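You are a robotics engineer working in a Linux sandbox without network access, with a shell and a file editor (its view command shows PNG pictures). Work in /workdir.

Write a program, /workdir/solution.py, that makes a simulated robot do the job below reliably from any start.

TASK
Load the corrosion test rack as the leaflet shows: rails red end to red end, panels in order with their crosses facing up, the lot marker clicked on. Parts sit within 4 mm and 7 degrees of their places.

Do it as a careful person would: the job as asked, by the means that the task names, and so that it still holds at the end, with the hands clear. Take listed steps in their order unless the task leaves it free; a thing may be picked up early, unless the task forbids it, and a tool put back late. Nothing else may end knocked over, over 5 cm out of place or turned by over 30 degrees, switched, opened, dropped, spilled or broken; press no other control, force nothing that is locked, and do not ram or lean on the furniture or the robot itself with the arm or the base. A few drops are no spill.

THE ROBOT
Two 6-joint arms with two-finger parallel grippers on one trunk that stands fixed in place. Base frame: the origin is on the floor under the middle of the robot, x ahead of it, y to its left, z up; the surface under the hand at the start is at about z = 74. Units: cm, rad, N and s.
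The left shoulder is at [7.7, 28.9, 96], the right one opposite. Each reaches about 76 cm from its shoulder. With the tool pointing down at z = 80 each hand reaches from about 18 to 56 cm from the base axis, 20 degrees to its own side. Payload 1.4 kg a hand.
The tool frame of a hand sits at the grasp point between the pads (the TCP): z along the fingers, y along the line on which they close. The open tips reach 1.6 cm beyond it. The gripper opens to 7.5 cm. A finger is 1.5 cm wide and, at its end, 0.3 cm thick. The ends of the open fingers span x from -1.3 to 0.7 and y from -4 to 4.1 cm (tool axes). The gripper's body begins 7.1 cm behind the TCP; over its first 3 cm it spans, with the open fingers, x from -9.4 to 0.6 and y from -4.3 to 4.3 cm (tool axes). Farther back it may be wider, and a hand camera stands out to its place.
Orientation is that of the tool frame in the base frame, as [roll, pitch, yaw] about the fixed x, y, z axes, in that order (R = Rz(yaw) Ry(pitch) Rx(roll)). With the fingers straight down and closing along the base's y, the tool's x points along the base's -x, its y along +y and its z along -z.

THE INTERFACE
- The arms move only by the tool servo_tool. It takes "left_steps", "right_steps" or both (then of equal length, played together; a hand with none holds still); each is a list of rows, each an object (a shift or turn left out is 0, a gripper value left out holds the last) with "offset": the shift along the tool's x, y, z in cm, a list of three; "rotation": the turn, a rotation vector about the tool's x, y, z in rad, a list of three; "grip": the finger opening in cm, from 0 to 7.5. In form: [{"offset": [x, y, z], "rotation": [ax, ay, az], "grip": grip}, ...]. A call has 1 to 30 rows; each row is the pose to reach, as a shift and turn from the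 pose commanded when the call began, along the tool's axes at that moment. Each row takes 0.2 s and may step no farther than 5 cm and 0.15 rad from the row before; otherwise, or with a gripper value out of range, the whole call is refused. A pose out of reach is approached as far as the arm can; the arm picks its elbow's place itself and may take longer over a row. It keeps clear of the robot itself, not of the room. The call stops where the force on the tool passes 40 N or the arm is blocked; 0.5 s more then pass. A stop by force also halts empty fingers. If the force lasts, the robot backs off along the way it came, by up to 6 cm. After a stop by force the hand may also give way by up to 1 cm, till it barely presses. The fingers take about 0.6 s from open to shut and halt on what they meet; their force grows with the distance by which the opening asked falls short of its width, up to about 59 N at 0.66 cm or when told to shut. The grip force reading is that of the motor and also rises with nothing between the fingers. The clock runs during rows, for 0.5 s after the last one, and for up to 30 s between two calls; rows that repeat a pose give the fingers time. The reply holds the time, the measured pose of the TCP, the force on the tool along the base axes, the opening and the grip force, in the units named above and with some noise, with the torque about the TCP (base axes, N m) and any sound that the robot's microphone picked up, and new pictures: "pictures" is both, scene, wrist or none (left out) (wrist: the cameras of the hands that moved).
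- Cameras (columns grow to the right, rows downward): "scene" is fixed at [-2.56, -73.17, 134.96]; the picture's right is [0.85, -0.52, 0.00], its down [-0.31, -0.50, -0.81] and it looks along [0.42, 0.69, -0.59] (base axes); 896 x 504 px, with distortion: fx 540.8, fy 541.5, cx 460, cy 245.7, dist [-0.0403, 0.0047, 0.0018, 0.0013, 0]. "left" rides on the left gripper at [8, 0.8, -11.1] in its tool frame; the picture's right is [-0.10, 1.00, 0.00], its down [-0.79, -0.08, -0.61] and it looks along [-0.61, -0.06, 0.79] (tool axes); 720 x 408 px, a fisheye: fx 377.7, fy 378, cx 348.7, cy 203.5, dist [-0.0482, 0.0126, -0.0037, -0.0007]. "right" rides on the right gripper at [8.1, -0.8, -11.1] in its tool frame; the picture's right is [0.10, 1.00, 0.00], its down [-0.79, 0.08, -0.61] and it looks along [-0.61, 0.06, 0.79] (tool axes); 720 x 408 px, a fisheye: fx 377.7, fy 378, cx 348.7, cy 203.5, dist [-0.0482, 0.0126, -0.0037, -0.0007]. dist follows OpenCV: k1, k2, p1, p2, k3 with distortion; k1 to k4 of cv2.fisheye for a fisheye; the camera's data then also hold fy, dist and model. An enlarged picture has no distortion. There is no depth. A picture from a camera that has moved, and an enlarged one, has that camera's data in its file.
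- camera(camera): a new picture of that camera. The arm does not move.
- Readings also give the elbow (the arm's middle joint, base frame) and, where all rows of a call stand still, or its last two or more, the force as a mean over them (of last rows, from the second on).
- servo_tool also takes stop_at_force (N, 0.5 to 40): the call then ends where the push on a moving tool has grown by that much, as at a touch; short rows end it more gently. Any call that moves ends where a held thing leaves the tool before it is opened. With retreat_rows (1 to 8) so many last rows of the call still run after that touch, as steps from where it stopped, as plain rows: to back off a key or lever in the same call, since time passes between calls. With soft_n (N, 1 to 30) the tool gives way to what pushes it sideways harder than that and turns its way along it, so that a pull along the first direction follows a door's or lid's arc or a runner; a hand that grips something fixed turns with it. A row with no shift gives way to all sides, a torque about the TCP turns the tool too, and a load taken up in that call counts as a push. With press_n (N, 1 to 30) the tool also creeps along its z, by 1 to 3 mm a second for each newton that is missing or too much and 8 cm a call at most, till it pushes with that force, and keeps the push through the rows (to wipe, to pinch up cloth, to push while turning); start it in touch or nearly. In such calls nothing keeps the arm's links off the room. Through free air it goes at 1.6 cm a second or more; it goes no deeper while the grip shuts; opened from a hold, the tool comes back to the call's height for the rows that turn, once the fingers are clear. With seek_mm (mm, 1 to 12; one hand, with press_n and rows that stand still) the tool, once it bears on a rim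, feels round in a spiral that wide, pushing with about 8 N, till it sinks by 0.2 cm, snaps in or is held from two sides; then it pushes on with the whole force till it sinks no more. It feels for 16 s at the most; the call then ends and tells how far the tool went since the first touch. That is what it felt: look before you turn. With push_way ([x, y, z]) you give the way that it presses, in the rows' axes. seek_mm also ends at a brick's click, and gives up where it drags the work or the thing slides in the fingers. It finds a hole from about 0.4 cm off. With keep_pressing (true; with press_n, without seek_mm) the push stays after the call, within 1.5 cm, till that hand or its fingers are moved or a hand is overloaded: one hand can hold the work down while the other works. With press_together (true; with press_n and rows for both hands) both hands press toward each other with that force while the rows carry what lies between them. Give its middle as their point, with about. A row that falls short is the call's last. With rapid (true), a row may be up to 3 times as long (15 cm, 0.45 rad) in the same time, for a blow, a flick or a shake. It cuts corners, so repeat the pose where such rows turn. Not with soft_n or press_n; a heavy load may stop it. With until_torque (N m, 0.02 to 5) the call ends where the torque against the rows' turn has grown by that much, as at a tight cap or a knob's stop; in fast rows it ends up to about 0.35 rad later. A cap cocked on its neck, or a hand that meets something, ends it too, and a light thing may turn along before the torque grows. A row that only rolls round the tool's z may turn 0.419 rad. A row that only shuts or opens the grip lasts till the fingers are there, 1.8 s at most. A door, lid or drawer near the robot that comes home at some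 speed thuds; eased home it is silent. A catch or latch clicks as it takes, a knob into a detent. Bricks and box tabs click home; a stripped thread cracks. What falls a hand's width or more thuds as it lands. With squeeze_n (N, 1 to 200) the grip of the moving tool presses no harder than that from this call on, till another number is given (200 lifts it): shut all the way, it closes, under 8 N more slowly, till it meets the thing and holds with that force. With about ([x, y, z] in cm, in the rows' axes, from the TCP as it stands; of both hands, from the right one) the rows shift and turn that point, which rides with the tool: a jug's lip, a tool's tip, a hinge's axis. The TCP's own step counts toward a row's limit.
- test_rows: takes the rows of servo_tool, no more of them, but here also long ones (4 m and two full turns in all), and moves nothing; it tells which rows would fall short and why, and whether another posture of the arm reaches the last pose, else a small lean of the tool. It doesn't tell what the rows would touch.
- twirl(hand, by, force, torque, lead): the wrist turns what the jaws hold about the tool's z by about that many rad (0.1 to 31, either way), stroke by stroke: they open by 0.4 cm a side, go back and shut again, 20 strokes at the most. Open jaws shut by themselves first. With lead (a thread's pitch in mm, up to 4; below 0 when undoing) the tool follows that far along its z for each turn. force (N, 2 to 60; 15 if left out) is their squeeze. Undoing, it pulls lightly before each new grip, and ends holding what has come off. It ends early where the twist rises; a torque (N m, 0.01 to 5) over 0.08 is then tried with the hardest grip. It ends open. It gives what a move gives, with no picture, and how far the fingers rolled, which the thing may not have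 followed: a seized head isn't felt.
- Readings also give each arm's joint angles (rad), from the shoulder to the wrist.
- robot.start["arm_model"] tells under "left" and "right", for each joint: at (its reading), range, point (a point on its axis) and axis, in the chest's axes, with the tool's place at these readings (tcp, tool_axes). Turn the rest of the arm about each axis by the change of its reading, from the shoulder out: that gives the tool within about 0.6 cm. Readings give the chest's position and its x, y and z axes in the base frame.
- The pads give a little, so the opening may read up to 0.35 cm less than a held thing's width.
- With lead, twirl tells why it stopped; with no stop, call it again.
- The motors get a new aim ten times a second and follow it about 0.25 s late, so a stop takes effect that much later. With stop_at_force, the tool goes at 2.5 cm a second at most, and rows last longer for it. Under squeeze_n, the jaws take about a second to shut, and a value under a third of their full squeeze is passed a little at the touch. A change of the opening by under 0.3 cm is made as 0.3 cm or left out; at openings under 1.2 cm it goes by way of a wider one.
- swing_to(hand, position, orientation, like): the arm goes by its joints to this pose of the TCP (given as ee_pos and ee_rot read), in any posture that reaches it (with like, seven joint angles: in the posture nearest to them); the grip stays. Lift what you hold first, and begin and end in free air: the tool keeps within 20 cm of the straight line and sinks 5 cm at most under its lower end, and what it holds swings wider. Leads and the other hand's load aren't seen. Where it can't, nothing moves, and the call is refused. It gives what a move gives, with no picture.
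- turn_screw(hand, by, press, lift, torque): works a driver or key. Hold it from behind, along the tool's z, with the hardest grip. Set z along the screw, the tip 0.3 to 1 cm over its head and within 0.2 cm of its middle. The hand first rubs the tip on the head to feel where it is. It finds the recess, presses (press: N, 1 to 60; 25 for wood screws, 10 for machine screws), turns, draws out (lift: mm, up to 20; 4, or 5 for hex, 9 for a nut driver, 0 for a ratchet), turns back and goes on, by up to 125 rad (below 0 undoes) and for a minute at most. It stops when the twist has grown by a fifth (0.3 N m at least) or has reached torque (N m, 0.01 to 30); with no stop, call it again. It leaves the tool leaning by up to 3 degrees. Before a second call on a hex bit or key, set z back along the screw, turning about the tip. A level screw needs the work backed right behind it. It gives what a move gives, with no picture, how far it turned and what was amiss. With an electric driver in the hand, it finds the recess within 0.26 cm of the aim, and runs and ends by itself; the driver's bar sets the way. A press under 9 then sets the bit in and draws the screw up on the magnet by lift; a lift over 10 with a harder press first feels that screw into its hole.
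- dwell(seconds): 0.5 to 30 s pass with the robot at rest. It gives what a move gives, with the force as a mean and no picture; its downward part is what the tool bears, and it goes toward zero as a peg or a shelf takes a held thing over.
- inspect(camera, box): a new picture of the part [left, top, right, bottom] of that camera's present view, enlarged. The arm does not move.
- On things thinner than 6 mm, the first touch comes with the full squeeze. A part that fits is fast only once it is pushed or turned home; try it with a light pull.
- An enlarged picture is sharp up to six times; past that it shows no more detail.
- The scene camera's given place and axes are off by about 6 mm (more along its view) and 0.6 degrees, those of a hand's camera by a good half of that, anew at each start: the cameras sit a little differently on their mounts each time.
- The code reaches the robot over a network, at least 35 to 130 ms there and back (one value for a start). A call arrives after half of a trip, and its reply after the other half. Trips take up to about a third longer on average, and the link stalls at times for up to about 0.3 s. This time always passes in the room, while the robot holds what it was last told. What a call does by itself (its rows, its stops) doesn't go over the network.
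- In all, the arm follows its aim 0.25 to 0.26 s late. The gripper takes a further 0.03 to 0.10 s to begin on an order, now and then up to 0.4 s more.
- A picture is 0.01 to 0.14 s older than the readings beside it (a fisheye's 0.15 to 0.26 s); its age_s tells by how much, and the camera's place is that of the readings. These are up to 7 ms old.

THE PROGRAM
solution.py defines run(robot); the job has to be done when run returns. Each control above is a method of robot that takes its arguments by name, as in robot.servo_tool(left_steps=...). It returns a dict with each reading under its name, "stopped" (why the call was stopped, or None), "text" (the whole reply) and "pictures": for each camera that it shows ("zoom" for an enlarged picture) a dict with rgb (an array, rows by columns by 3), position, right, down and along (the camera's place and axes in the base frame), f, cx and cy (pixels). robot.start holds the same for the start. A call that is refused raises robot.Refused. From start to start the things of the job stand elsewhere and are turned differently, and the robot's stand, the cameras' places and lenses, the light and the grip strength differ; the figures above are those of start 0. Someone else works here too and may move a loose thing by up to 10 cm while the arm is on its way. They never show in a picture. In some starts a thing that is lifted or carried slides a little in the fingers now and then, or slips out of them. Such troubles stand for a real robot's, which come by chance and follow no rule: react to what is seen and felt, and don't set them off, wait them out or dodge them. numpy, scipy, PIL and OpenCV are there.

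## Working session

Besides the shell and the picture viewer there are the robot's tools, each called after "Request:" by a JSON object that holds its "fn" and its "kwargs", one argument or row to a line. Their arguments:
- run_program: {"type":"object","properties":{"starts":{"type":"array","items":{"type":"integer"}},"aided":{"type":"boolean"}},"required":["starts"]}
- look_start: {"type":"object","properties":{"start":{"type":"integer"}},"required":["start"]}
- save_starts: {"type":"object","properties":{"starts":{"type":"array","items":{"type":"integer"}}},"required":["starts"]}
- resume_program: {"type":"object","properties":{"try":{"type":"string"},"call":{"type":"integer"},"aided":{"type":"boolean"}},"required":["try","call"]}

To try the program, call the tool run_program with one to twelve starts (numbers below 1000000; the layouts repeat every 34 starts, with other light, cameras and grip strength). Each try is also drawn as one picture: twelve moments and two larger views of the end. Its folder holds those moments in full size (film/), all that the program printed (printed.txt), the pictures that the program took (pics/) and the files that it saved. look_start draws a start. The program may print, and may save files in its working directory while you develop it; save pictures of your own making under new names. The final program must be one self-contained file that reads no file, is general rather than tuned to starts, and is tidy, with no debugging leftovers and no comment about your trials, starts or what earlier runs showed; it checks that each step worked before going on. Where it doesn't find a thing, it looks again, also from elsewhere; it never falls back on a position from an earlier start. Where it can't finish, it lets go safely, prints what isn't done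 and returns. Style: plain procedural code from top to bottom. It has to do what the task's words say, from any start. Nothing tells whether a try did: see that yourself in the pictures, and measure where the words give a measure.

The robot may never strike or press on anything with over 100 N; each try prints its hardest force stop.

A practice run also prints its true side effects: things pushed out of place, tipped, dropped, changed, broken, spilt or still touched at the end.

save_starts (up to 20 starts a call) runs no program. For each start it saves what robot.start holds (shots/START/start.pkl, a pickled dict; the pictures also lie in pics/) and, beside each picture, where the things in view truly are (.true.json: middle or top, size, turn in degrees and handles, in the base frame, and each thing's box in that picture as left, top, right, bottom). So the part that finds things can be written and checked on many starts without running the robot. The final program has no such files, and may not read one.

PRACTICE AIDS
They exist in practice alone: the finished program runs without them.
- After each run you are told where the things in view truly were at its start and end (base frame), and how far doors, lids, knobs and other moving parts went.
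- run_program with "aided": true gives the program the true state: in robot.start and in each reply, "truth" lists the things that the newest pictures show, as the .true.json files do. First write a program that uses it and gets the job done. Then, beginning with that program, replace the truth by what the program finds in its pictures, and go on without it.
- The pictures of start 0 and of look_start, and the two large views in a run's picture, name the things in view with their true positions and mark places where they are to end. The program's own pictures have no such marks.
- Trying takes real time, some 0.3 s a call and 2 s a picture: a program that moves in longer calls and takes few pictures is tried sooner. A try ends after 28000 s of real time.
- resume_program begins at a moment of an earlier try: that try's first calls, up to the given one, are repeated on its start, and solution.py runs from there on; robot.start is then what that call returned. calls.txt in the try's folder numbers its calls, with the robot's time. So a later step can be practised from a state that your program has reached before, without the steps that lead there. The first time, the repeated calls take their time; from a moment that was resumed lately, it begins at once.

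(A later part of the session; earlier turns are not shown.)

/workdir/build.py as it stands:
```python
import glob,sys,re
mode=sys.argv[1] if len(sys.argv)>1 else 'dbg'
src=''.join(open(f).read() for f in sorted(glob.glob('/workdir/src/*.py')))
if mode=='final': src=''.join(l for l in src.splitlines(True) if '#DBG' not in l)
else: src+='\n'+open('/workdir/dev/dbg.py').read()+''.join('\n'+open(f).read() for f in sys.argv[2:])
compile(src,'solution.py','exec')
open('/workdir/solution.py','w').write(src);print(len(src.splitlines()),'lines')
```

```bash
cd /workdir && cat src/70_plan.py
```

```text
# ---------------------------------------------------------------- choosing grasps

HOVER = 5.5  # how far from a grasp or a seat the straight approach begins
TIP = FINGER[0][0]
HANDOVER_COST, REGRASP_COST = 4.0, 3.0


def grasp_rows(kind):
    """Grasps as: the point gripped, the closing line, the approach, how far the tips pass the point, width and cost."""
    def fan(point, closing, first, second, tilts, depth, width, cost):
        return [(point, sign * closing, np.cos(t) * first + np.sin(t) * second, depth, width, cost + 0.6 * t * t * (kind != 'marker'))
                for t in np.radians(tilts) for sign in (1, -1)]

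    rows = []
    if kind == 'base':
        for x in (-4, 0, 4):
            rows += fan((x, 0, 2.5), Y, -Z, X, (-30, -15, 0, 15, 30), 0.75, 6.55, 0.1 * abs(x))
    if kind == 'rail':
        for x in -8.47 + 2.897 * np.arange(7):
            rows += fan((x, 0, 1.95), Y, -Z, X, range(-45, 46, 15), 0.75, 0.8, 0.008 * x * x)
            for side in (1, -1):
                for tilt in range(-40, 41, 20):
                    rows += fan((x - 0.3, 0, 1.5), Z, side * Y, X, [tilt], 0.1 - 0.45 * np.tan(np.radians(abs(tilt))), 3.0, 0.5 + 0.015 * x * x)
    if kind == 'panel':
        for y in (-1.3, 0, 1.3):
            rows += fan((0, y, 6.4), X, -Z, Y, range(-60, 61, 15), 0.75, 0.3, 0.15 * abs(y))
            rows += fan((0, y, 1.1), X, Z, Y, (-45, 0, 45), 0.75, 0.3, 0.3)
        rows += fan((0, 0, 6.4), Y, -Z, X, range(-60, 61, 15), 0.75, 5.0, 0.7)
        for side in (1, -1):
            rows += fan((0, -1.4 * side, 2), X, side * Y, Z, (-30, 0, 30), 0.75, 0.3, 0.3)
            rows += fan((0, 0, 3.75), Y, side * X, Z, (0,), 0.05, 5.0, 1.2)
            for z, way in ((6.4, -Z), (1.1, Z)):
                for tilt in (0, 20, 28, 35, 42, 50):
                    rows += fan((0, 0, z), Y, side * X, way, [tilt], 0.05 - 0.6 * np.tan(np.radians(tilt)), 5.0, 1.2)
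            rows += fan((0, 0, 6.8), Y, side * X, -Z, (21, 24), 0.3, 5.0, 1.5)
    if kind == 'marker':
        for depth in (0.35, 0.65):
            rows += fan((0, 0, 0.15), Y, -Z, X, [0, 15, 30, 38, 46, 54, 62, 75, 90, 105, 120, 130, 140, 150], depth, 1.8, 0.65 - depth)
        rows += fan((0, 0, 0), Z, X, Y, (-48, -40, -30, -15, 0, 15, 30, 40, 48), 0.3, 2.6, 0.5)
    return rows


def grasps_of(kind):
    def make():
        rows = grasp_rows(kind)
        poses = [from_axes(closing, way, point + (depth - TIP) * way) for point, closing, way, depth, _, _ in rows]
        return np.array(poses), np.array([row[4] for row in rows]), np.array([row[5] for row in rows])
    return cached(('grasps', kind), make)


def wide_opening(width):
    return min(7.5, width + 1.8)


def release_opening(width):
    return min(7.5, max(width + 0.65, 1.2))


def way_out(pose):
    """The direction in which a thing leaves its place: along its slot, or straight up."""
    return np.where(pose[..., 2:3, 2] > 0.7, pose[..., :3, 2], Z)


def reach_costs(hand, name, poses, grasps, widths, opening):
    """For each pose of a thing and each grasp, the cost of the straight approach; infinite where it is not possible."""
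    path = shifted((poses[:, None] @ grasps)[:, :, None], way_out(poses)[:, None, None] * np.array([[0], [2.5], [HOVER]]))
    joints, room = solve(hand, path)
    room, gaps, boxes = room.min(-1), np.full(room.shape[:2], -1.0), obstacles([name])
    near = (room > -0.06) & (path[:, :, 0, 2, 2] < 0)
    room[~near] = -1
    if near.any():
        room[near] = solve(hand, reading_for(hand, path[near]))[1].min(-1)
    for width in set(widths):
        some = (room > 0.035) & (widths == width)
        if some.any():
            gaps[some] = in_parts(lambda part: arm_gaps(hand, part, hand_balls(opening(width)), boxes).min(-1), joints[some])
    return np.where(gaps > 0.02, 0.07 / np.maximum(room, 0.01) + 0.05 / (np.maximum(gaps, 0) + 0.08), np.inf)


def in_hand_view(points):
    """Whether points, given in the tool frame, show in the hand's camera beside the shut fingers."""
    angle = np.arctan2(8 - points[..., 0], points[..., 2] + 11.1)
    return (angle > 0.17) & ((angle < 0.5) | (np.abs(points[..., 1]) > 2))


def blind_costs(kind, grasps):
    """What it costs that a grasp hides from the camera the corners that go in first, and what lies below them."""
    corners = {'rail': [(-10, 0, 0), (10, 0, 0)], 'panel': [(0, -2.5, 0), (0, 2.5, 0), (0, 0, 0)]}.get(kind)
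    return sum(0.75 * ~in_hand_view(apply(inv(grasps), corners - below * Z)).any(1) for below in (0, 3)) if corners else 0


def pick_leans(thing):
    """Ways in which a resting thing may give as the fingers shut on it, each with its cost."""
    upright, leans = abs(thing['pose'][2, 2]) > 0.7, np.array([[0], [-0.1], [0.1], [-0.2], [0.2]])
    if thing['kind'] == 'rail':
        return frame(turn=leans * X) if upright else frame(1.5 * Z, leans / 2 * X) @ frame(-1.5 * Z), 7 * np.abs(leans[:, 0])
    if thing['kind'] == 'marker' and upright:
        return frame(turn=np.arange(8)[:, None] * np.pi / 4 * Z), np.zeros(8)
    if thing['kind'] == 'marker':
        leans = np.array([[0], [-0.2], [0.2], [-0.4], [0.4], [-0.65], [0.65]])
        return frame(turn=leans * X), 25 * leans[:, 0] ** 2
    return np.eye(4)[None], np.zeros(1)


def standing_boxes(name, height):
    """The obstacles to a thing that rise above a height."""
    return [(pose, half) for pose, half in obstacles([name]) if pose[2, 3] + half[2] > height]


def clear_on_board(name, poses, gap):
    """Which poses of a thing lie well on the board and clear of all that stands on it."""
    kind = kind_of(name)
    balls = part_balls(kind, np.eye(4))
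    feet = [(x, y, 0) for x in (-11.43, 11.43) for y in (-2.42, 2.42)] if kind == 'base' else balls[:, :3]
    standing = standing_boxes(name, BOARD_Z + 0.3)
    return (inset(apply(poses, feet)) > gap).all(1) & (box_gaps(apply(poses, balls[:, :3]), balls[:, 3], standing) > gap)


def free_rests(name, count):
    """Poses in which a part can be put down for a new grip: a panel in an empty slot, other parts on the board."""
    if name in PANELS:
        slots = [THINGS['base']['pose'] @ seat_pose(other) for other in PANELS[PANELS.index(name):]]
        others = [THINGS[other]['pose'] for other in PANELS if other != name and other in THINGS]
        return np.array([slot @ frame(turn=turn * Z) for slot in slots for turn in (0, np.pi)
                         if all(apart(slot, other)[0] > 1.5 for other in others)])
    turn, height = RESTS[kind_of(name)][0]
    tries = RANDOM.uniform((-15, -33, -np.pi), (12, 33, np.pi), (3000, 3))
    poses = THINGS['board']['pose'] @ frame(tries * (1, 1, 0), tries * Z) @ frame(height * Z, turn)
    near = np.minimum(*(norm(poses[:, :2, 3] - arm_axis(hand)[:2], axis=1) for hand in HANDS)) < 50
    return poses[near & clear_on_board(name, poses, 1.2 if name in RAILS else 2.5)][:count]


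def seats_of(name):
    """The poses, in the frame of the base, in which a part is rightly placed."""
    if name in RAILS:
        taken = [(inv(THINGS['base']['pose']) @ THINGS[other]['pose'])[1, 3]
                 for other in RAILS if other != name and is_seated(other)]
        return np.array([seat_pose(name, side) for side in (1, -1) if not any(y * side > 0 for y in taken)])
    return seat_pose(name) @ frame(turn=np.arange(24 if name == 'marker' else 1)[:, None] * np.pi / 12 * Z)


def meeting_poses(kind):
    """Poses in which a part might be handed over."""
    def make():
        places = RANDOM.uniform((26, -14, 90), (46, 14, 104), (2500, 3))
        turns = Rotation.from_quat(RANDOM.normal(size=(2500, 4))).as_rotvec()
        return frame(places, turns) @ frame(-shape(kind)['points'].mean(0))
    return cached(('meetings', kind), make)


def meeting_room(hand, kind, grasps):
    """For each grasp, the meeting poses that a hand reaches with room to spare."""
    tools = grasps @ frame([[[0, 0, 0]], [-HOVER * Z]])
    return in_parts(lambda poses: solve(hand, poses[:, None, None] @ tools)[1].min(1) > 0.15, meeting_poses(kind), 50).T.astype(np.float32)


def hand_gaps(grasps, widths, holder, holder_width):
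    """The gap between the holding hand and another that comes in with each of the grasps."""
    held = hand_balls(release_opening(holder_width))
    gaps = np.zeros(len(grasps))
    for width in set(widths):
        balls = hand_balls(wide_opening(width))
        centres = apply(inv(holder) @ grasps[widths == width], balls[:, :3]).astype(np.float32)
        gaps[widths == width] = ball_gaps((centres, balls[:, 3]), (held[:, :3].astype(np.float32), held[:, 3]))
    return gaps


def handover_costs(giver, kind, holds, hold_widths):
    """For each hold of the giver and each grasp of the other hand, the cost of a handover."""
    grasps, widths, _ = grasps_of(kind)
    taker = cached(('room', kind, OTHER[giver]), lambda: meeting_room(OTHER[giver], kind, grasps))
    chances = meeting_room(giver, kind, holds) @ taker.T
    gaps = np.array([hand_gaps(grasps, widths, hold, width) for hold, width in zip(holds, hold_widths)])
    return np.where((chances > 0) & (gaps > 0.6), HANDOVER_COST + 6 / (chances + 1) + 1 / np.maximum(gaps, 0.6), np.inf)


def meeting_for(giver, name, grasp, width):
    """The best pose of a held part for handing it to the other hand, or None."""
    thing, taker = THINGS[name], OTHER[giver]
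    hold, poses = inv(thing['hold']), meeting_poses(thing['kind'])
    for noise in (0.15, 0.08):
        room = np.minimum.reduce([solve(hand, poses @ tool @ frame(-back * Z))[1]
                                  for hand, tool in ((giver, hold), (taker, grasp)) for back in (0, HOVER)])
        best = poses[np.argsort(-room)[:20]]
        poses = moved(np.repeat(best, 15, 0), RANDOM.normal(size=(300, 6)) * noise * [15, 15, 15, 1, 1, 1])
    worth = []
    for pose in best:
        (own_joints, own_room), (joints, room) = solve(giver, pose @ hold), solve(taker, pose @ grasp @ frame([[0, 0, 0], -HOVER * Z]))
        own, other = arm_balls(giver, own_joints, carried_balls(giver)), arm_balls(taker, joints, hand_balls(wide_opening(width)))
        gap = min(arm_gaps(giver, own_joints, carried_balls(giver), obstacles()),
                  arm_gaps(taker, joints, hand_balls(wide_opening(width)), obstacles()).min(),
                  ball_gaps(other, (own[0][-9:], own[1][-9:])).min(),
                  min(ball_gaps(own, (centres[-9:], other[1][-9:])) for centres in other[0]))
        worth.append(min(own_room, room.min(), 0.1 * (gap - 1.5)))
    return best[np.argmax(worth)] if max(worth) > 0.07 else None


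def plan(name, goals, thorough=False):
    """The next step that brings a thing nearer to one of the goal poses, or None.

    Works back from the goal: what each grasp of each hand still costs, with up to three changes of grip."""
    thing = THINGS[name]
    kind, holder = thing['kind'], thing['hand']
    grasps, widths, costs = grasps_of(kind)
    count = len(grasps)
    if not len(goals):
        return None
    if holder:
        grasps, widths, costs = np.concatenate([grasps, [inv(thing['hold'])]]), np.append(widths, thing['width']), np.append(costs, 0)
    placing = {hand: reach_costs(hand, name, goals, grasps, widths, release_opening) + blind_costs(kind, grasps) for hand in HANDS}
    left = {hand: placing[hand].min(0) for hand in HANDS}
    if holder:
        first = {hand: np.where((np.arange(count + 1) == count) & (hand == holder), 0, np.inf)[None] for hand in HANDS}
        options = [(left[holder][-1], 'place', goals[placing[holder][:, -1].argmin()], None)]
    else:
        leans, lean_costs = pick_leans(thing)
        first = {hand: reach_costs(hand, name, thing['pose'] @ leans, grasps, widths, wide_opening) + lean_costs[:, None] + costs
                 for hand in HANDS}

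    def cheapest():
        return np.inf if thorough else min((first[hand] + left[hand]).min() for hand in HANDS)

    rests, handing = None, None
    for changes in (1, 2, 3):
        if cheapest() < 2 + changes * REGRASP_COST or kind == 'base':
            break
        after = dict(left)
        if rests is None:
            rests = free_rests(name, 60)
            resting = {hand: reach_costs(hand, name, rests, grasps, widths, wide_opening) for hand in HANDS} if len(rests) else {}
        for hand in resting:
            onward = np.minimum(*((resting[next_hand] + costs + after[next_hand])[:, :count].min(1) for next_hand in HANDS))
            total = resting[hand] + onward[:, None] + REGRASP_COST + (kind == 'panel') * blind_costs(kind, grasps)
            left[hand] = np.minimum(left[hand], total.min(0))
            if hand == holder:
                options.append((total[:, -1].min(), 'rest', rests[total[:, -1].argmin()], None))
        if kind != 'marker' and cheapest() > 2 + changes * HANDOVER_COST:
            if handing is None:
                handing = {hand: cached(('handing', kind, hand), lambda: handover_costs(hand, kind, grasps[:count], widths[:count]))
                           for hand in HANDS}
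                if holder:
                    handing = {hand: np.vstack([handing[hand], handover_costs(hand, kind, grasps[-1:], widths[-1:])]) for hand in HANDS}
            for hand in HANDS:
                total = handing[hand] + (costs + after[OTHER[hand]])[:count]
                left[hand] = np.minimum(left[hand], total.min(1))
                if hand == holder:
                    options += [(total[-1, k], 'hand over', grasps[k], widths[k]) for k in np.argsort(total[-1])[:12 if thorough else 4]]
    if not holder:
        hand = min(HANDS, key=lambda hand: (first[hand] + left[hand]).min())
        total = first[hand] + left[hand] + RANDOM.uniform(0, 0.05 + 0.4 * STATE['setbacks'], first[hand].shape)
        lean, k = np.unravel_index(total.argmin(), total.shape)
        if np.isfinite(total[lean, k]):
            return dict(do='pick', hand=hand, grasp=grasps[k], lean=leans[lean], width=widths[k], cost=total[lean, k])
    for cost, action, pose, width in sorted(options, key=lambda option: option[0]) if holder else []:
        if np.isfinite(cost) and action != 'hand over':
            return dict(do=action, hand=holder, goal=pose, cost=cost)
        meeting = meeting_for(holder, name, pose, width) if np.isfinite(cost) else None
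        if meeting is not None:
            return dict(do=action, hand=holder, goal=meeting, grasp=pose, width=width, cost=cost)
    return plan(name, goals, True) if holder and not thorough else None


def in_the_way(name, goals):
    """The loose part that keeps the hands from another, or None. No part is put aside twice."""
    loose = [other for other in ORDER if other != name and not is_seated(other) and other not in STATE['put aside']]
    for other in sorted(loose, key=lambda other: apart(THINGS[other]['pose'], THINGS[name]['pose'])[0])[:2]:
        thing = THINGS.pop(other)
        step = plan(name, goals)
        THINGS[other] = thing
        if step:
            STATE['put aside'].append(other)
            return other
    return None


def places_aside(name):
    """Poses in which a part can wait for its turn; for a panel, those farthest along the rack."""
    return free_rests(name, 60)[-2 if name in PANELS else 0:]


def way_to_drag(name):
    """A short, clear shift that takes a lying part to where the fingers can get at it, or None."""
    thing = THINGS[name]
    grasps, widths, _ = grasps_of(thing['kind'])
    balls = part_balls(thing['kind'], thing['pose'])
    shifts = unit(RANDOM.normal(size=(300, 3)) * (1, 1, 0)) * RANDOM.uniform(2, 9, (300, 1))
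    sweep = balls[:, :3] + shifts[:, None, None] * np.linspace(0, 1, 16)[:, None, None]
    gaps = box_gaps(sweep, balls[:, 3], standing_boxes(name, balls[:, 2].min()))
    level_ground = np.abs(inset(middle_of(thing) + shifts)) > 1.5
    level_ground &= ground(middle_of(thing) + shifts) <= ground(middle_of(thing))
    shifts = shifts[(gaps > min(gaps[0, 0] - 0.1, 0.2)).all(1) & (gaps[:, -1] > 1) & level_ground][:60]
    if not len(shifts):
        return None
    costs = np.min([reach_costs(hand, name, shifted(thing['pose'], shifts), grasps, widths, wide_opening) for hand in HANDS], (0, 2))
    costs += 0.2 * norm(shifts, axis=1) + 2 * (ground(middle_of(thing) + shifts) < ground(middle_of(thing)))
    return shifts[costs.argmin()] if np.isfinite(costs.min()) else None


def fingertips_on(name, points):
    """A hand, and its pose about a point, with which the shut fingertips can bear down on each of the points."""
    turns = frame(turn=np.arange(24)[:, None] * np.pi / 12 * Z)
    slants = np.array([from_axes(Y, np.sin(t) * X - np.cos(t) * Z, 0.3 * np.abs(np.sin(t)) * Z) @ frame(-TIP * Z)
                       for t in np.radians(np.arange(-45, 46, 15))])
    costs = np.array([sum(reach_costs(hand, name, shifted(turns, point), slants, np.zeros(len(slants)), float) for point in points)
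                      for hand in HANDS])
    costs += 4 * slants[:, 0, 2] ** 2 + RANDOM.uniform(0, 0.02 + 0.2 * STATE['setbacks'], costs.shape)
    if not np.isfinite(costs.min()):
        raise Stuck('no hand can press on the ' + name)
    side, turn, slant = np.unravel_index(costs.argmin(), costs.shape)
    log('STEP press', name, HANDS[side], slant, costs.min())  #DBG
    return HANDS[side], turns[turn] @ slants[slant]


def level(pose):
    return frame((*pose[:2, 3], BOARD_Z), np.arctan2(pose[1, 0], pose[0, 0]) * Z)


def steady_poses():
    """The nearest poses in which the base stands with all its feet on the board."""
    changes = RANDOM.uniform(-1, 1, (4000, 6)) * RANDOM.uniform(0, 1, (4000, 1)) * (10, 10, 0, 0, 0, 0.4)
    changes = changes[np.argsort(norm(changes * (1, 1, 1, 1, 1, 8), axis=1))]
    poses = moved(np.tile(level(THINGS['base']['pose']), (4000, 1, 1)), changes)
    return poses[clear_on_board('base', poses, 0.5)][:5]


def base_is_steady():
    feet = apply(THINGS['base']['pose'], [(x, y, 0) for x in (-11.5, 11.5) for y in (-2.5, 2.5)])
    return (np.abs(feet[:, 2] - ground(feet)) < 0.3).all() and THINGS['base']['pose'][2, 2] > 0.999


def vantages(hand, target, facing):
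    """Tool poses from which the hand's camera has a clear view of a point, best along a given normal."""
    ways = unit(RANDOM.normal(size=(3000, 3)) * (1, 1, 0.4) + 1.2 * Z)
    distances = RANDOM.uniform(20, 45, 3000)
    sideways = unit(np.cross(ways, RANDOM.normal(size=(3000, 3))))
    cameras = frame(target + ways * distances[:, None])
    cameras[:, :3, :3] = np.stack([sideways, np.cross(sideways, ways), -ways], -1)
    tools = cameras @ frame(turn=-0.25 * X) @ inv(ARMS[hand]['mount'])
    joints, room = solve(hand, tools)
    costs = distances / 15 + 1.5 * (1 - np.abs(ways @ facing)) + 0.2 * np.abs(joints[:, 5]) + RANDOM.uniform(0, 0.3, 3000)
    fair = np.nonzero((room > 0.12) & (tools[:, 2, 3] > 88))[0]
    fair = fair[np.argsort(costs[fair])[:150]]
    if len(fair):
        bodies = list(THINGS.values()) + [body for body in robot_bodies() if body['camera'] != hand]
        fair = fair[(free_space(hand, joints[fair]) > 2.5) & (cast(target, ways[fair], bodies)[0] > distances[fair])]
    return tools[fair]
```

```bash
cd /workdir && cat src/75_look.py
```

```text
# ---------------------------------------------------------------- looking

LOOKOUTS = [(x, y, 3) for x, y in ((0, -22), (0, 22), (0, 0), (-14, -35), (-14, 35), (14, -25), (14, 25), (-16, 0))]  # on the board


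def new_view(camera, picture=None):
    """A view, with the pose that its camera is expected to have."""
    picture = picture or STATE['robot'].camera(camera=camera)['pictures'][camera]
    if camera == 'scene':
        return make_view(camera, picture, STATE['scene']['pose'] if 'scene' in STATE else given_pose(picture))
    return make_view(camera, picture, tool_pose(camera) @ ARMS[camera]['mount'])


def calibrate(hand):
    """Finds how the camera truly sits on a hand, from where it shows the fingers."""
    doubt = doubt_of(0.25, 0.003)
    for opening in (2.5, 7.5):
        set_grip(hand, opening, 3)
        view = new_view(hand)
        fingers = [body for body in view['robot'] if body['name'] == hand + ' fingers']
        motion, found, _, left = fit([view], fingers, view['pose'][:3, 3], doubt)
        if found[0] > 0.4:
            ARMS[hand]['mount'], doubt = inv(motion @ tool_pose(hand)) @ view['pose'], 2 * left
        log('mount', hand, opening, found, ARMS[hand]['mount'][:3, 3])  #DBG
    ARMS[hand]['order'] = ARMS[hand]['read']
    return dict(view, pose=tool_pose(hand) @ ARMS[hand]['mount'])


def locate(view):
    """Corrects a view by the things that stand still; a hand's view so tells where that hand truly is."""
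    camera, best = view['camera'], (0.5, None)
    if camera == 'scene':
        doubt, pivot = doubt_of(0.05, 0.001) if STATE['scene']['located'] else doubt_of(0.8, 0.012), None
    else:
        doubt, pivot = reading_doubt(camera), tool_pose(camera)[:3, 3]
    for still, widening, handicap in ((None, 1, 0), (None, 9, 0.02), ([THINGS['board']], 2, 0.08)):
        if best[0] < 0.62:
            trial = dict(view, robot=[dict(body) for body in view['robot']])
            match = align_camera(trial, widening * doubt, pivot, still)
            log(' locate', camera, match, change_of(tool_pose(camera), trial['pose'] @ inv(ARMS[camera]['mount'])) * [1, 1, 1, 57, 57, 57] if camera in ARMS else '')  #DBG
            best = max(best, (match - handicap, trial), key=lambda result: result[0])
    if best[1]:
        view.update(best[1], located=True)
        if camera == 'scene':
            STATE['scene'] = view
        else:
            learn_error(camera, view['pose'] @ inv(ARMS[camera]['mount']))
    return view['located']


def look(camera):
    view = new_view(camera)
    locate(view)
    snap('look', view)  #DBG
    return view


def close_up(view, point, radius):
    """An enlarged view of a point, from a camera that has not moved since the given view; none if it is out of sight."""
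    pixel = project(view, point[None])[0]
    if not inside(view, pixel, 10):
        return []
    half = np.clip(radius * view['focal'][0] / norm(point - view['pose'][:3, 3]), 55, 190)
    pixel = np.clip(pixel, half + 1, view['size'] - half - 1)
    picture = STATE['robot'].inspect(camera=view['camera'], box=[int(v) for v in (*pixel - half, *pixel + half)])['pictures']['zoom']
    zoom = make_view(view['camera'], picture, view['pose'] @ inv(view['given']) @ given_pose(picture))
    trial = dict(zoom, camera=None)
    match = align_camera(trial, doubt_of(0.12, 0.001), point)
    log(' zoom', view['camera'], match, (trial['pose'] @ inv(zoom['pose']) @ frame(point))[:3, 3] - point)  #DBG
    zoom.update(pose=trial['pose'] if match > 0.5 else zoom['pose'], located=match > 0.5 or view['located'])
    snap('zoom', zoom)  #DBG
    return [zoom]


def believe(views, thing, narrow, wide, margin=0.07):
    """Takes on the better of two fits, each given as a share of edges, a count of points and a pose.

    Tells whether the thing is there, or None where the views show too little of it."""
    edges, points, pose = narrow
    if wide[0] > edges + margin and wide[1] > 40:
        shown = sum(len(visible_edges(view, [dict(thing, pose=wide[2])])[0]) for view in views)
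        before = sum(len(visible_edges(view, [thing])[0]) for view in views)
        if (wide[0] - 0.3) * min(shown / max(before, 1), 1) > edges - 0.3 + margin:
            edges, points, pose = wide
    colours, count = paint_share(views, dict(thing, pose=pose))
    log('  match', thing['name'], 'edges', narrow[0], wide[0], points, 'colours', colours, count, change_of(thing['pose'], pose) * [1, 1, 1, 57, 57, 57])  #DBG
    if edges > 0.6 or (edges > 0.48 and (colours > 0.3 or count < 20)):
        thing['pose'] = pose
        return True
    return False if points > 40 else None


def spread_of(thing, doubt):
    """How far a part's corners may be off within a doubt."""
    return np.sqrt(np.trace(doubt[:3, :3]) + np.trace(doubt[3:, 3:]) * {'marker': 0.2, 'panel': 4}.get(thing['kind'], 3) ** 2)


def examine(name, views):
    """Refines the pose of a thing at rest, and tells whether it is still about there."""
    thing, fits = THINGS[name], []
    flat = name == 'base' and base_is_steady()
    for shift, tilt in ((0.12, 0.003), (0.5, 0.003 if flat else 0.03)):
        trial = dict(thing)
        match = adjust(views, trial, shift, shift / {'marker': 1.5, 'panel': 4}.get(thing['kind'], 10), tilt)
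        fits.append((*match, level(trial['pose']) if flat else trial['pose']))
    there = believe(views, thing, *fits)
    carry_along()
    return there


def notice_changes(view):
    """Checks that a view does not show bare ground where a loose thing should be."""
    for name, thing in list(THINGS.items()):
        if view['located'] and name not in ('board', 'leaflet') and not thing['hand'] and not thing['seated']:
            pixels, seen = showing(view, thing, *spots_of(thing)[:2])
            bare = sample(painted(view, 'wood') | painted(view, 'table') & (name != 'blue'), pixels[seen])
            if bare.sum() > max(15, 0.6 * len(bare)) and examine(name, [view]) is False:
                if not examine(name, close_up(STATE['scene'], middle_of(thing), 8)):
                    lose(name)


def between_pads(hold, grasp):
    """The nearest hold that the pads allow: a part can only slide and swing between them."""
    slip = hold @ grasp
    return frame(slip[:3, 3] * (1, 0, 1), turn_of(slip) * Y) @ inv(grasp)


def check_hold(name, views):
    """Refines how a part sits in the fingers, and tells whether it is there.

    The less the views pin it down, the better a far slide has to match before it is believed."""
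    thing, fits = THINGS[name], []
    tool = tool_pose(thing['hand'])
    start = dict(thing, pose=tool @ between_pads(thing['hold'], thing['grasp']))
    for slide, swing in ((0.06, 0.01), (0.2, 0.05), (0.5, 0.15)):
        doubt = doubt_of(np.array([slide, 0.03, slide]), np.array([0.005, swing, 0.005]), tool)
        motion, found, counts, left = fit(views, [start], apply(tool, [(0, 0, 1)])[0], doubt)
        fits.append((found[0] * min(1, counts[0] / 15), counts[0], motion @ start['pose']))
    margin = np.interp(spread_of(thing, left), (0.1, 0.18, 0.24), (0.02, 0.07, 0.25))
    there = believe(views, thing, fits[0], fits[2] if fits[2][0] > fits[1][0] + 0.03 else fits[1], margin)
    thing['hold'] = inv(tool) @ thing['pose']
    log('  hold', name, change_of(np.eye(4), thing['hold'] @ thing['grasp']) * [1, 1, 1, 57, 57, 57], 'spread', spread_of(thing, left), len(views))  #DBG
    accuracy(name)  #DBG
    return there


def park(hand):
    """Takes an arm out of the way, to its side or behind, whichever hides less from the scene camera."""
    side, eye = SIDE[hand], STATE['scene']['pose'][:3, 3]
    goals = frame([(20, 55 * side, 98), (-7, 53 * side, 99)], np.outer([1.0, 2.1], side * Z)) @ frame(turn=np.pi * Y)
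    rays = unit(apply(THINGS['board']['pose'], [(x, y, 3) for x in range(-18, 19, 6) for y in range(-36, 37, 6)]) - eye)
    centres, radii = arm_balls(hand, solve(hand, goals)[0], hand_balls(2))
    hidden = (norm(np.cross(centres[:, :, None] - eye, rays), axis=-1) < radii[:, None] + 3).any(1).mean(1)
    goal = goals[np.argmin(hidden + [0, 0.03])]
    if apart(tool_pose(hand), goal)[0] > 4:
        travel(hand, goal)


def look_at(point, facing=Z):
    """A view of a point from a free hand, if one can get there."""
    for hand in sorted(HANDS, key=lambda hand: norm(arm_axis(hand) - point)):
        if not load_of(hand):
            if not load_of(OTHER[hand]) and norm(tool_pose(OTHER[hand])[:3, 3] - point) < 35:
                park(OTHER[hand])
            if any(try_travel(hand, goal) for goal in vantages(hand, point, facing)[:12:3]):
                return [look(hand)]
    return []


def side_views(thing):
    """An enlarged view of a part, from a free hand that faces it. Of a held marker it also shows what lies below."""
    facing = tool_pose(thing['hand'])[:3, 1] if thing['hand'] and thing['kind'] != 'panel' else thing['pose'][:3, 0]
    point = middle_of(thing) - 2.5 * Z * bool(thing['hand'] and thing['kind'] == 'marker')
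    size = np.ptp(thing['shape']['points'], axis=0).max() / 2 + 6
    return [zoom for view in look_at(point, facing) if view['located'] for zoom in close_up(view, middle_of(thing) - 2 * Z, size)]


def missing():
    return [name for name in ('base',) + RAILS + ('marker',) + PANELS if name not in THINGS]


def spot_missing(views):
    """Enters the missing things that the views show. One that was lost is first looked for where it was."""
    views, lost = [view for view in views if view['located']], STATE['lost']
    if not views:
        return
    if lost.get('name') in missing() and not lost['hand'] and (lost['seated'] or lost['kind'] == 'base'):
        THINGS[lost['name']] = lost
        if not examine(lost['name'], views):
            del THINGS[lost['name']]
        carry_along()
    spot_in_holders(views)
    for name in missing():
        spot(name, views, [lost['pose']] if lost.get('name') == name and not lost['hand'] else [])
    carry_along()


def search():
    """Looks for the things that are missing, from ever more places."""
    places = list(apply(THINGS['board']['pose'], LOOKOUTS))
    if STATE['lost']:
        near = middle_of(STATE['lost']) * (1, 1, 0) + places[0] * Z
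        places = [near] + sorted(places, key=lambda place: norm(place - near))
    for hand in HANDS:
        park(hand)
    scene = look('scene')
    for place in places:
        if missing():
            log('search', missing(), place)  #DBG
            spot_missing(close_up(scene, place, 18) + look_at(place) + [scene])
    STATE['last seen'] = []
    if missing():
        raise Stuck('cannot find: ' + ', '.join(missing()))


def make_sure_of(name, visits):
    """Looks more closely until it is plain which way round a panel or the marker lies."""
    thing = THINGS[name]
    for visit in range(visits + 1):
        if not thing['sure'] and thing['kind'] in ('panel', 'marker'):
            views = side_views(thing) if visit else close_up(STATE['scene'], middle_of(thing), 5)
            if views and (check_hold(name, views) if thing['hand'] else examine(name, views)):
                read_marks(views, thing)


def survey(robot):
    """Gets to know the arms and finds the board, the leaflet and the parts."""
    STATE.update({'robot': robot, 'setbacks': 0, 'lost': {}, 'put aside': []})
    for hand in HANDS:
        ARMS[hand] = dict(normal=np.eye(22), sum=np.zeros(22), model=np.zeros(22), fix=np.eye(4), rest=np.zeros(6))
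    note(robot.start)
    for hand, arm in ARMS.items():
        arm['mount'] = inv(arm['read']) @ given_pose(robot.start['pictures'][hand])
    views = [new_view('scene', robot.start['pictures']['scene'])] + [calibrate(hand) for hand in HANDS]
    others = [(28, 32, 103), (22, 48, 103), (32, 14, 105)]
    while not spot_board(views):
        if not others:
            raise Stuck('cannot find the board')
        x, y, z = others.pop(0)
        for hand in HANDS:
            travel(hand, frame((x, y * SIDE[hand], z), (np.pi - 0.25) * Y))
        views = [new_view(camera) for camera in ('scene',) + HANDS]
    STATE['scene'] = views[0]
    views = [view for view in views if locate(view)]
    spot_leaflet(views)
    for hand in HANDS:
        park(hand)
    views = [view for view in views if view['fisheye']] + [look('scene')]
    views += [zoom for place in apply(THINGS['board']['pose'], LOOKOUTS[:3]) for zoom in close_up(views[-1], place, 18)]
    spot_missing(views)
    for name in ORDER:
        if name in THINGS:
            read_marks(views, THINGS[name])
            make_sure_of(name, 0)
```

```bash
cd /workdir && cat src/80_job.py; cat dev/dbg.py
```

```text
# ---------------------------------------------------------------- handling the parts

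ENTRY = {'rail': RACK_TOP - RACK_FLOOR, 'panel': 1.72, 'marker': 1.0}  # how deep a part goes in
CAUGHT = 0.68  # a part that stops this far above its seat has not gone in
MAX_SETBACKS = 7  # for each part


def raised(pose, height):
    return shifted(pose, height * way_out(pose))


def carry_to(name, pose, step=1.5, **options):
    return move_line(THINGS[name]['hand'], pose @ inv(THINGS[name]['hold']), step, **options)


def close_on(hand, name, grasp, width):
    """Shuts the fingers on a thing, which lines up with their pads."""
    thing = THINGS[name]
    hold = between_pads(inv(tool_pose(hand)) @ thing['pose'], grasp)
    log('closing', name, change_of(np.eye(4), inv(tool_pose(hand)) @ thing['pose'] @ grasp) * [1, 1, 1, 57, 57, 57])  #DBG
    set_grip(hand, 0, 6)
    if is_empty(hand, width) or ARMS[hand]['opening'] > width + 0.25:
        set_grip(hand, wide_opening(width), 4)
        if thing['hand']:
            raise Stuck('the fingers missed the ' + name)
        lose(name, 'the fingers missed the %s')
    thing.update(hand=hand, width=width, seated=False, grasp=grasp, hold=hold)
    carry_along()


def let_go(hand, way):
    name = load_of(hand)
    set_grip(hand, release_opening(THINGS[name]['width']), 4)
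    THINGS[name]['hand'] = None
    for height in (2.5, HOVER - 2.5):
        move_line(hand, shifted(tool_pose(hand), height * way), 0.8)


def pick(name, hand, grasp, lean, width):
    thing = THINGS[name]
    planned, way = thing['pose'], way_out(thing['pose'] @ lean)
    lowest = -0.12 if thing['kind'] == 'panel' and abs(planned[2, 0]) > 0.9 else 0

    def tool_at(height):
        return shifted(thing['pose'] @ lean @ grasp, height * way)

    set_grip(hand, wide_opening(width))
    travel(hand, tool_at(HOVER))
    for stage in range(3):
        view = look(hand)
        there = examine(name, [view])
        if stage < 2 and there is False:
            lose(name)
        if stage == 0:
            notice_changes(view)
            read_marks([view], thing)
        distance, angle = apart(planned, thing['pose'])
        if distance > 1 or angle > 0.25:
            raise Stuck('the %s lies otherwise than thought' % name)
        if stage == 0:
            move_line(hand, tool_at(2.5), 0.7, share=0.4)
        elif stage == 1 and not feel_along(hand, [tool_at(0)]):
            raise Stuck('the hand met something above the ' + name)
    if apart(tool_pose(hand), tool_at(lowest))[0] > 0.11:
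        move_line(hand, tool_at(lowest))
    close_on(hand, name, lean @ grasp if np.allclose(lean[2, 2], 1) else grasp, width)
    move_line(hand, shifted(tool_pose(hand), (2 if name == 'base' else HOVER) * way), 0.6)
    check_hold(name, [look(hand)])


def rail_way(seat, hold, hand):
    """A rail has little play along its length: one end goes in first and slides up to the wall, then the other follows."""
    ways = []
    for end in (1, -1):
        corner = frame((10 * end, 0, 0.6))
        tilted = [frame((x * end, 0, z)) @ corner @ frame(turn=tilt * end * Y) @ inv(corner) for x, z, tilt in
                  ((-0.3, 2.25, 0.06), (-0.3, 1.25, 0.06), (0.27, 1.25, 0.06), (0.25, 1.25, 0), (0.2, 1.0, 0), (0.03, 0.7, 0), (0, -0.05, 0))]
        ways.append(np.array(tilted))
    return max(ways, key=lambda way: solve(hand, seat @ way @ inv(hold))[1].min())


def find_peg(hand, goal):
    """Where the marker has come down on the rim of its peg, tries it at places round about until it slides on.

    A slanting hand slips forward as it bears on something, so the places lie a little behind."""
    marker, behind = THINGS['marker'], -0.1 * tool_pose(hand)[:3, 2] * (1, 1, 0)
    for k in range(10):
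        if (inv(goal) @ marker['pose'])[2, 3] > CAUGHT:
            place = shifted(goal, behind + 0.08 * np.sqrt(k) * (np.cos(2.4 * k) * X + np.sin(2.4 * k) * Y))
            log('peck', k, (inv(goal) @ marker['pose'])[:3, 3], (inv(goal) @ place)[:3, 3])  #DBG
            for height, share in ((1.1, 0), (0.7, 0.4), (0.3, 0.4)):
                carry_to('marker', raised(place, ENTRY['marker'] + height), 0.5, share=share)
            feel_along(hand, [place @ inv(marker['hold'])], 0.35)


def insert(name, hand, goal, final):
    """Lines a held part up over a place on the base, by eye, and lowers it in by feel."""
    thing = THINGS[name]
    kind, seat, planned = thing['kind'], inv(THINGS['base']['pose']) @ goal, goal @ inv(thing['hold'])
    way = rail_way(goal, thing['hold'], hand) if kind == 'rail' else frame(np.outer([ENTRY[kind] + 0.4, -0.05], Z))
    edge = thing['shape']['points'][thing['shape']['points'][:, 2] < thing['shape']['points'][:, 2].min() + 0.01]

    def target(offset=np.eye(4)):
        return THINGS['base']['pose'] @ seat @ offset

    travel(hand, raised(goal, HOVER) @ inv(thing['hold']))
    for stage in range(6):
        views = [look(hand)]
        if stage == 1:
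            views += side_views(thing) or close_up(STATE['scene'], middle_of(thing) - 2 * Z, 11)
        check_hold(name, views)
        if examine('base', views) is False:
            lose('base')
        park(OTHER[hand])
        if stage == 0:
            notice_changes(views[0])
        distance, angle = apart(planned, target() @ inv(thing['hold']))
        if distance > 0.8 or angle > 0.1:
            raise Stuck('the %s or the base has shifted' % name)
        miss = inv(target(way[0])) @ thing['pose']
        error = norm((apply(miss, edge) - edge)[:, :2], axis=1).max()
        log('stage', stage, miss[:3, 3], turn_of(miss) * 57, 'error', error)  #DBG
        if stage >= 2 and error < 0.07 + 0.02 * (stage - 2):
            break
        for height in (1.2,) if stage == 0 else (0.7, 0.35, 0):
            carry_to(name, raised(target(way[0]), height), 0.7, share=0.4)
    STATE['clicked'] = STATE['clicked'] and name != 'marker'
    feel_along(hand, [target(offset) @ inv(thing['hold']) for offset in way[1:]])
    if name == 'marker':
        find_peg(hand, target())
    views = [look(hand)]
    check_hold(name, views)
    examine('base', views)
    miss = inv(target()) @ thing['pose']
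    log('inserted', miss[:3, 3], turn_of(miss) * 57)  #DBG
    if miss[2, 3] > CAUGHT:
        carry_to(name, raised(thing['pose'], 3), 0.5)
        raise Stuck('the %s did not go in' % name)
    sag = frame(turn=-SAG * Y * (kind == 'panel') * np.sign(seat[0, 0]))
    thing.update(seated=final, seat=seat @ sag, pose=target(sag))
    let_go(hand, way_out(goal))
    if final and not check_seat(name, [look(hand)] + close_up(STATE['scene'], middle_of(thing), 11)):
        check_seat(name, side_views(thing))


def check_seat(name, views):
    """Checks that a part sits in its place; if not, it counts as loose again. Tells whether the views showed it well."""
    thing, fits = THINGS[name], []
    if not views:
        return False
    examine('base', views)
    for shift, turn in ((0.12, 0.01 if name in RAILS else 0.03), (0.5, 0.04 if name in RAILS else 0.12)):
        motion, found, counts, left = fit(views, [thing], middle_of(thing), doubt_of(shift, turn))
        fits.append((found[0] * min(1, counts[0] / 15), counts[0], motion @ thing['pose']))
    seen = dict(thing)
    there = believe(views, seen, *fits)
    lean = norm(np.cross(seen['pose'][:3, 2], thing['pose'][:3, 2]))
    log('seat check', name, there, middle_of(seen) - middle_of(thing), lean * 57, 'spread', spread_of(thing, left), len(views))  #DBG
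    if there is False:
        lose(name)
    miss, plain = (middle_of(seen) - middle_of(thing)) @ THINGS['base']['pose'][:3, :3], there and spread_of(thing, left) < 0.15
    if name in PANELS:  # a panel has play across the rack
        miss[1] += thing['seat'][1, 3]
        thing['seat'][1, 3] = miss[1] if plain else thing['seat'][1, 3]
    if norm(miss) > 0.38 or lean > 0.08:
        thing.update(seated=False, pose=seen['pose'])
        raise Stuck('the %s does not sit right' % name)
    return plain


def click_marker():
    """Pushes the marker home with shut fingertips, a little harder each time, until it is heard to click."""
    marker = THINGS['marker']
    hand, slant = fingertips_on('marker', [middle_of(marker) + 1.3 * Z])

    def tips_at(height):
        return shifted(slant, middle_of(marker) + (1.3 + height) * Z)

    park(OTHER[hand])
    set_grip(hand, 0, 4)
    travel(hand, tips_at(4))
    for height in (1.0, 0.3):
        check_seat('marker', [look(hand)])
        move_line(hand, tips_at(height), 0.5, share=0.4)
    resting = ARMS[hand]['force'][2]
    for step in [0.6] + [0.3] * 15:
        drift = (tool_pose(hand) - tips_at(0))[:3, 3] * (1, 1, 0)
        free = follow(hand, line(ARMS[hand]['order'], shifted(ARMS[hand]['order'], -0.5 * drift - step * Z), 0.15), 0)
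        if STATE['clicked'] or not free or ARMS[hand]['force'][2] - resting > 35:
            break
    move_line(hand, tips_at(0.5), 0.3, share=0)
    move_line(hand, tips_at(HOVER), 0.8)
    check_seat('marker', [look(hand)])
    if not STATE['clicked']:
        raise Stuck('the marker did not click')


def drag(name):
    """Draws a lying part clear under the fingertips, if there is a way to."""
    thing, shift = THINGS[name], way_to_drag(name)
    if shift is None:
        return
    middle = middle_of(thing)
    height = 1 / np.abs(thing['pose'][2, :3] / boxes_of(thing['kind'], thing['pose'])[0][1]).max()
    hand, slant = fingertips_on(name, [middle + height * Z, middle + height * Z + shift])
    park(OTHER[hand])
    set_grip(hand, 0, 4)
    travel(hand, shifted(slant, middle + (height + 4) * Z))
    for gap in (1.0, 0.3):
        if examine(name, [look(hand)]) is False:
            lose(name)
        move_line(hand, shifted(slant, middle_of(thing) + (height + gap) * Z), 0.5, share=0.4)
    start = tool_pose(hand)
    for step in (-0.9 * Z, shift + 0.5 * unit(shift) - 0.9 * Z):
        move_line(hand, shifted(start, step), 0.3, share=0, stop_at_force=25)
    thing['pose'] = shifted(thing['pose'], (tool_pose(hand) - start)[:3, 3] * (1, 1, 0))
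    log('dragged', shift, (tool_pose(hand) - start)[:3, 3], ARMS[hand]['force'])  #DBG
    for _ in range(2):
        move_line(hand, shifted(tool_pose(hand), 2.5 * Z), 0.8, share=0)


def set_down(name, hand, goal):
    thing = THINGS[name]
    travel(hand, raised(goal, HOVER if name != 'base' else 2) @ inv(thing['hold']))
    for height in (1.0, -0.05):
        view = look(hand)
        check_hold(name, [view])
        notice_changes(view)
        carry_to(name, raised(goal, height), 0.4, share=0.3 * (height > 0))
    let_go(hand, Z)
    thing['pose'] = goal
    if examine(name, [look(hand)]) is False:
        lose(name)


def put_down(hand):
    """Lowers a part, as it is held, on to a free spot of the board and lets it go."""
    name = load_of(hand)
    thing, spots = THINGS[name], apply(THINGS['board']['pose'], RANDOM.uniform((-13, -32, 0), (13, 32, 0), (600, 3)))
    poses = frame(turn=RANDOM.uniform(-np.pi, np.pi, (600, 1)) * Z) @ thing['pose']
    corners = apply(poses, thing['shape']['points'])
    poses = shifted(poses, spots + (0.1 - corners[..., 2].min(1, keepdims=True)) * Z - corners.mean(1) * (1, 1, 0))
    poses = poses[clear_on_board(name, poses, 1.5)]
    if len(poses):
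        costs = reach_costs(hand, name, poses, inv(thing['hold'])[None], np.array([thing['width']]), release_opening)[:, 0]
        if np.isfinite(costs.min()):
            goal = poses[(costs + 0.02 * apart(poses, thing['pose'])[0]).argmin()]
            travel(hand, raised(goal, HOVER) @ inv(thing['hold']))
            look(hand)
    feel_along(hand, [shifted(tool_pose(hand), (BOARD_Z - apply(thing['pose'], thing['shape']['points'])[:, 2].min()) * Z)])
    let_go(hand, Z)


def hand_over(name, giver, meeting, grasp, width):
    thing, taker = THINGS[name], OTHER[giver]
    travel(giver, meeting @ inv(thing['hold']))
    check_hold(name, [look(giver)])
    set_grip(taker, wide_opening(width))
    travel(taker, thing['pose'] @ grasp @ frame(-HOVER * Z))
    for back in (2.5, 0, 0):
        view = new_view(taker)
        held = [thing] + [body for body in view['robot'] if body['name'] == giver + ' fingers']
        match = align_camera(view, 2 * reading_doubt(taker), tool_pose(taker)[:3, 3], held)
        log(' meet', match, change_of(tool_pose(taker), view['pose'] @ inv(ARMS[taker]['mount'])) * [1, 1, 1, 57, 57, 57])  #DBG
        snap('meet', view)  #DBG
        if match > 0.3:
            learn_error(taker, view['pose'] @ inv(ARMS[taker]['mount']), 0)
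        if not feel_along(taker, [thing['pose'] @ grasp @ frame(-back * Z)]):
            raise Stuck('the hands met too early')
    old_width = thing['width']
    close_on(taker, name, grasp, width)
    set_grip(giver, wide_opening(old_width), 4)
    move_line(giver, tool_pose(giver) @ frame(-HOVER * Z), 0.8)
    park(giver)
    check_hold(name, [look(taker)])


# ---------------------------------------------------------------- the job

def is_done(name):
    return is_seated(name) and (name != 'marker' or STATE['clicked'])


def most_urgent(due):
    """The thing to be handled next, and the poses to bring it to.

    Before the first rail goes in, the base has to stand firm and the marker must not teeter on the edge of the board."""
    held, marker = load_of('left') or load_of('right'), THINGS['marker']['pose'][:3, 3]
    preparing = not held and due == ORDER[0] and STATE['setbacks'] < 3
    if preparing and inset([marker])[0] < 0.4 and marker[2] > BOARD_Z + 0.5:
        return 'marker', places_aside('marker')
    if held == 'base' or preparing and not base_is_steady() and len(steady_poses()):
        return 'base', steady_poses()
    if held not in (None, due):
        return held, places_aside(held)
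    return due, THINGS['base']['pose'] @ seats_of(due)


def take_step(due):
    """Does the next step towards having a part in its seat."""
    if missing():
        search()
    if THINGS[due]['seated']:
        return click_marker()
    name, goals = most_urgent(due)
    make_sure_of(name, 3)
    step = plan(name, goals)
    blocker = step is None and not THINGS[name]['hand'] and in_the_way(name, goals)
    if blocker:
        name, step = blocker, plan(blocker, places_aside(blocker))
    if step is None:
        if THINGS[name]['hand']:
            put_down(THINGS[name]['hand'])
        elif abs(THINGS[name]['pose'][2, 2]) < 0.7 or name == 'marker':
            drag(name)
        lose(name, 'there is no way to bring the %s to its place')
    log('STEP', name, step['do'], step['hand'], step['cost'], step.get('width'), step['grasp'][:3, 2:].T.ravel() if 'grasp' in step else '')  #DBG
    park(OTHER[step['hand']])
    final = name == due and step['do'] == 'place'
    if step['do'] == 'pick':
        pick(name, step['hand'], step['grasp'], step['lean'], step['width'])
    elif step['do'] == 'hand over':
        hand_over(name, step['hand'], step['goal'], step['grasp'], step['width'])
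    elif final or name in PANELS:
        insert(name, step['hand'], step['goal'], final)
    else:
        set_down(name, step['hand'], step['goal'])


def back_off():
    """After a setback: hands that are close to something rise clear."""
    for hand in HANDS:
        if free_space(hand, solve(hand, tool_pose(hand))[0][None])[0] < 1.5:
            move_line(hand, shifted(tool_pose(hand), 4 * Z), 0.7, stop_at_force=25)


def check_rack():
    """With the hands clear, looks whether every part is still in its place."""
    for hand in HANDS:
        park(hand)
    views = close_up(look('scene'), middle_of(THINGS['base']) + 3 * Z, 15)
    for name in ORDER:
        check_seat(name, views)


def load_rack():
    """Works through the parts in their order; after a setback it backs off, looks and plans anew."""
    setbacks, setback = dict.fromkeys(ORDER + (None,), 0), None
    while True:
        name = next((name for name in ORDER if not is_done(name)), None)
        STATE['setbacks'] = setbacks[name]
        try:
            if setback:
                back_off()
            setback = None
            if name is None:
                return check_rack()
            take_step(name)
        except Stuck as reason:
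            log('SETBACK', reason)  #DBG
            print('setback', name, reason)  #DBG
            setback = reason
            setbacks[name] += 1
            if setbacks[name] > MAX_SETBACKS:
                raise


def withdraw():
    """Puts down what is held and takes the hands clear."""
    for hand in HANDS:
        try:
            if load_of(hand):
                put_down(hand)
            back_off()
            park(hand)
        except Stuck as reason:
            print('The %s hand is not back at its side: %s.' % (hand, reason))


def run(robot):
    try:
        survey(robot)
        report()  #DBG
        load_rack()
    except Stuck as reason:
        print('Stopped: %s. Not done: %s.' % (reason, ', '.join(name for name in ORDER if not is_done(name)) or 'the last check'))
        if 'scene' in STATE:
            withdraw()
    report()  #DBG
import pickle as _pk, time as _tm
np.set_printoptions(precision=2, suppress=True, linewidth=200)
_LOG = {}
def log(*a, reply=None):
    if 'f' not in _LOG: _LOG['f'] = open('log.txt', 'a'); _LOG['n'] = 0
    if reply is not None:
        _LOG['t'] = reply.get('time', _LOG.get('t', 0))
        extra = [l for l in reply.get('text', '').split('\n') if l.split(':')[0].replace('left_', '').replace('right_', '') not in ('time', 'ee_pos', 'ee_rot', 'wrist_force', 'wrist_torque', 'opening', 'gripper_force', 'joint angles', 'elbow', 'chest position', 'chest axes', 'mean force', '') and 'joints allow' not in l]
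        if extra: a = a + ('TEXT', ' | '.join(extra)[:400])
    print('%6.1f' % _LOG.get('t', 0), *[round(float(x), 2) if isinstance(x, (float, np.floating)) else x for x in a], file=_LOG['f'], flush=True)
def snap(tag, view):
    _LOG['n'] = _LOG.get('n', 0) + 1
    im = view['rgb'][:, :, ::-1].copy()
    st = RANDOM.bit_generator.state
    for movers, col in (([t for t in THINGS.values() if not t['hand']], (0, 255, 0)), ([t for t in THINGS.values() if t['hand']], (255, 0, 255))):
        if movers:
            for u in project(view, visible_edges(view, movers)[0]): cv2.circle(im, (int(u[0] * 16 + .5), int(u[1] * 16 + .5)), 8, col, -1, cv2.LINE_AA, 4)
    cv2.imwrite('s%03d.jpg' % _LOG['n'], im)
    strip = lambda d: {k: v for k, v in d.items() if k not in ('shape', 'smooth', 'maps', 'colours', 'robot', 'rgb')}
    _pk.dump(dict(arms=ARMS, state={k: (strip(v) if k == 'scene' else v) for k, v in STATE.items() if k != 'robot'}, things={n: strip(t) for n, t in THINGS.items()}, view=strip(view), png=cv2.imencode('.png', view['rgb'])[1]), open('s%03d.pkl' % _LOG['n'], 'wb'))
    log(' snap', _LOG['n'], tag, view['camera'], 'cpu', _tm.process_time(), 'wall', _tm.time() - _LOG.setdefault('w', _tm.time()))
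def report():
    for n, t in THINGS.items(): log('THING', n, middle_of(t), turn_of(t['pose']) * 57.3, t['sure'], t['votes'])
def accuracy(name):
    T = _LOG.get('truth')
    if not T or 'base' not in THINGS or name == 'base': return
    t = THINGS[name]
    mid = lambda t: apply(t['pose'], [(t['shape']['points'].min(0) + t['shape']['points'].max(0)) / 2])[0]
    key = 'rail' if name in RAILS else name + ' ' if name in PANELS else name
    c = [np.array(x['centre']) for x in T if key in x['name'] and 'plug' not in x['name'] and 'lead' not in x['name']]
    b = [np.array(x['centre']) for x in T if 'rack base' in x['name']]
    if c and b:
        c = min(c, key=lambda p: norm(p - mid(t)))
        err = (mid(t) - mid(THINGS['base']) - 0.05 * Z) - (c - b[0])
        log('  ACC', name, err, 'tool', err @ tool_pose(t['hand'])[:3, :3], 'baseerr', mid(THINGS['base']) - b[0])
class _Robot:
    def __init__(self, r): self._r = r; self.start = r.start; self.Refused = r.Refused
    def __getattr__(self, k):
        def call(**a):
            r = getattr(self._r, k)(**a)
            if k == 'camera' and r.get('truth'): _LOG['truth'] = r['truth']['things'] if isinstance(r['truth'], dict) else r['truth']
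            return r
        return call
_run = run
def run(robot):
    import resource
    try: _run(_Robot(robot))
    finally: log('RSS', resource.getrusage(resource.RUSAGE_SELF).ru_maxrss // 1024, 'cpu', _tm.process_time())
```

```bash
cd /workdir && python3 build.py dbg
```

```text
2226 lines
```

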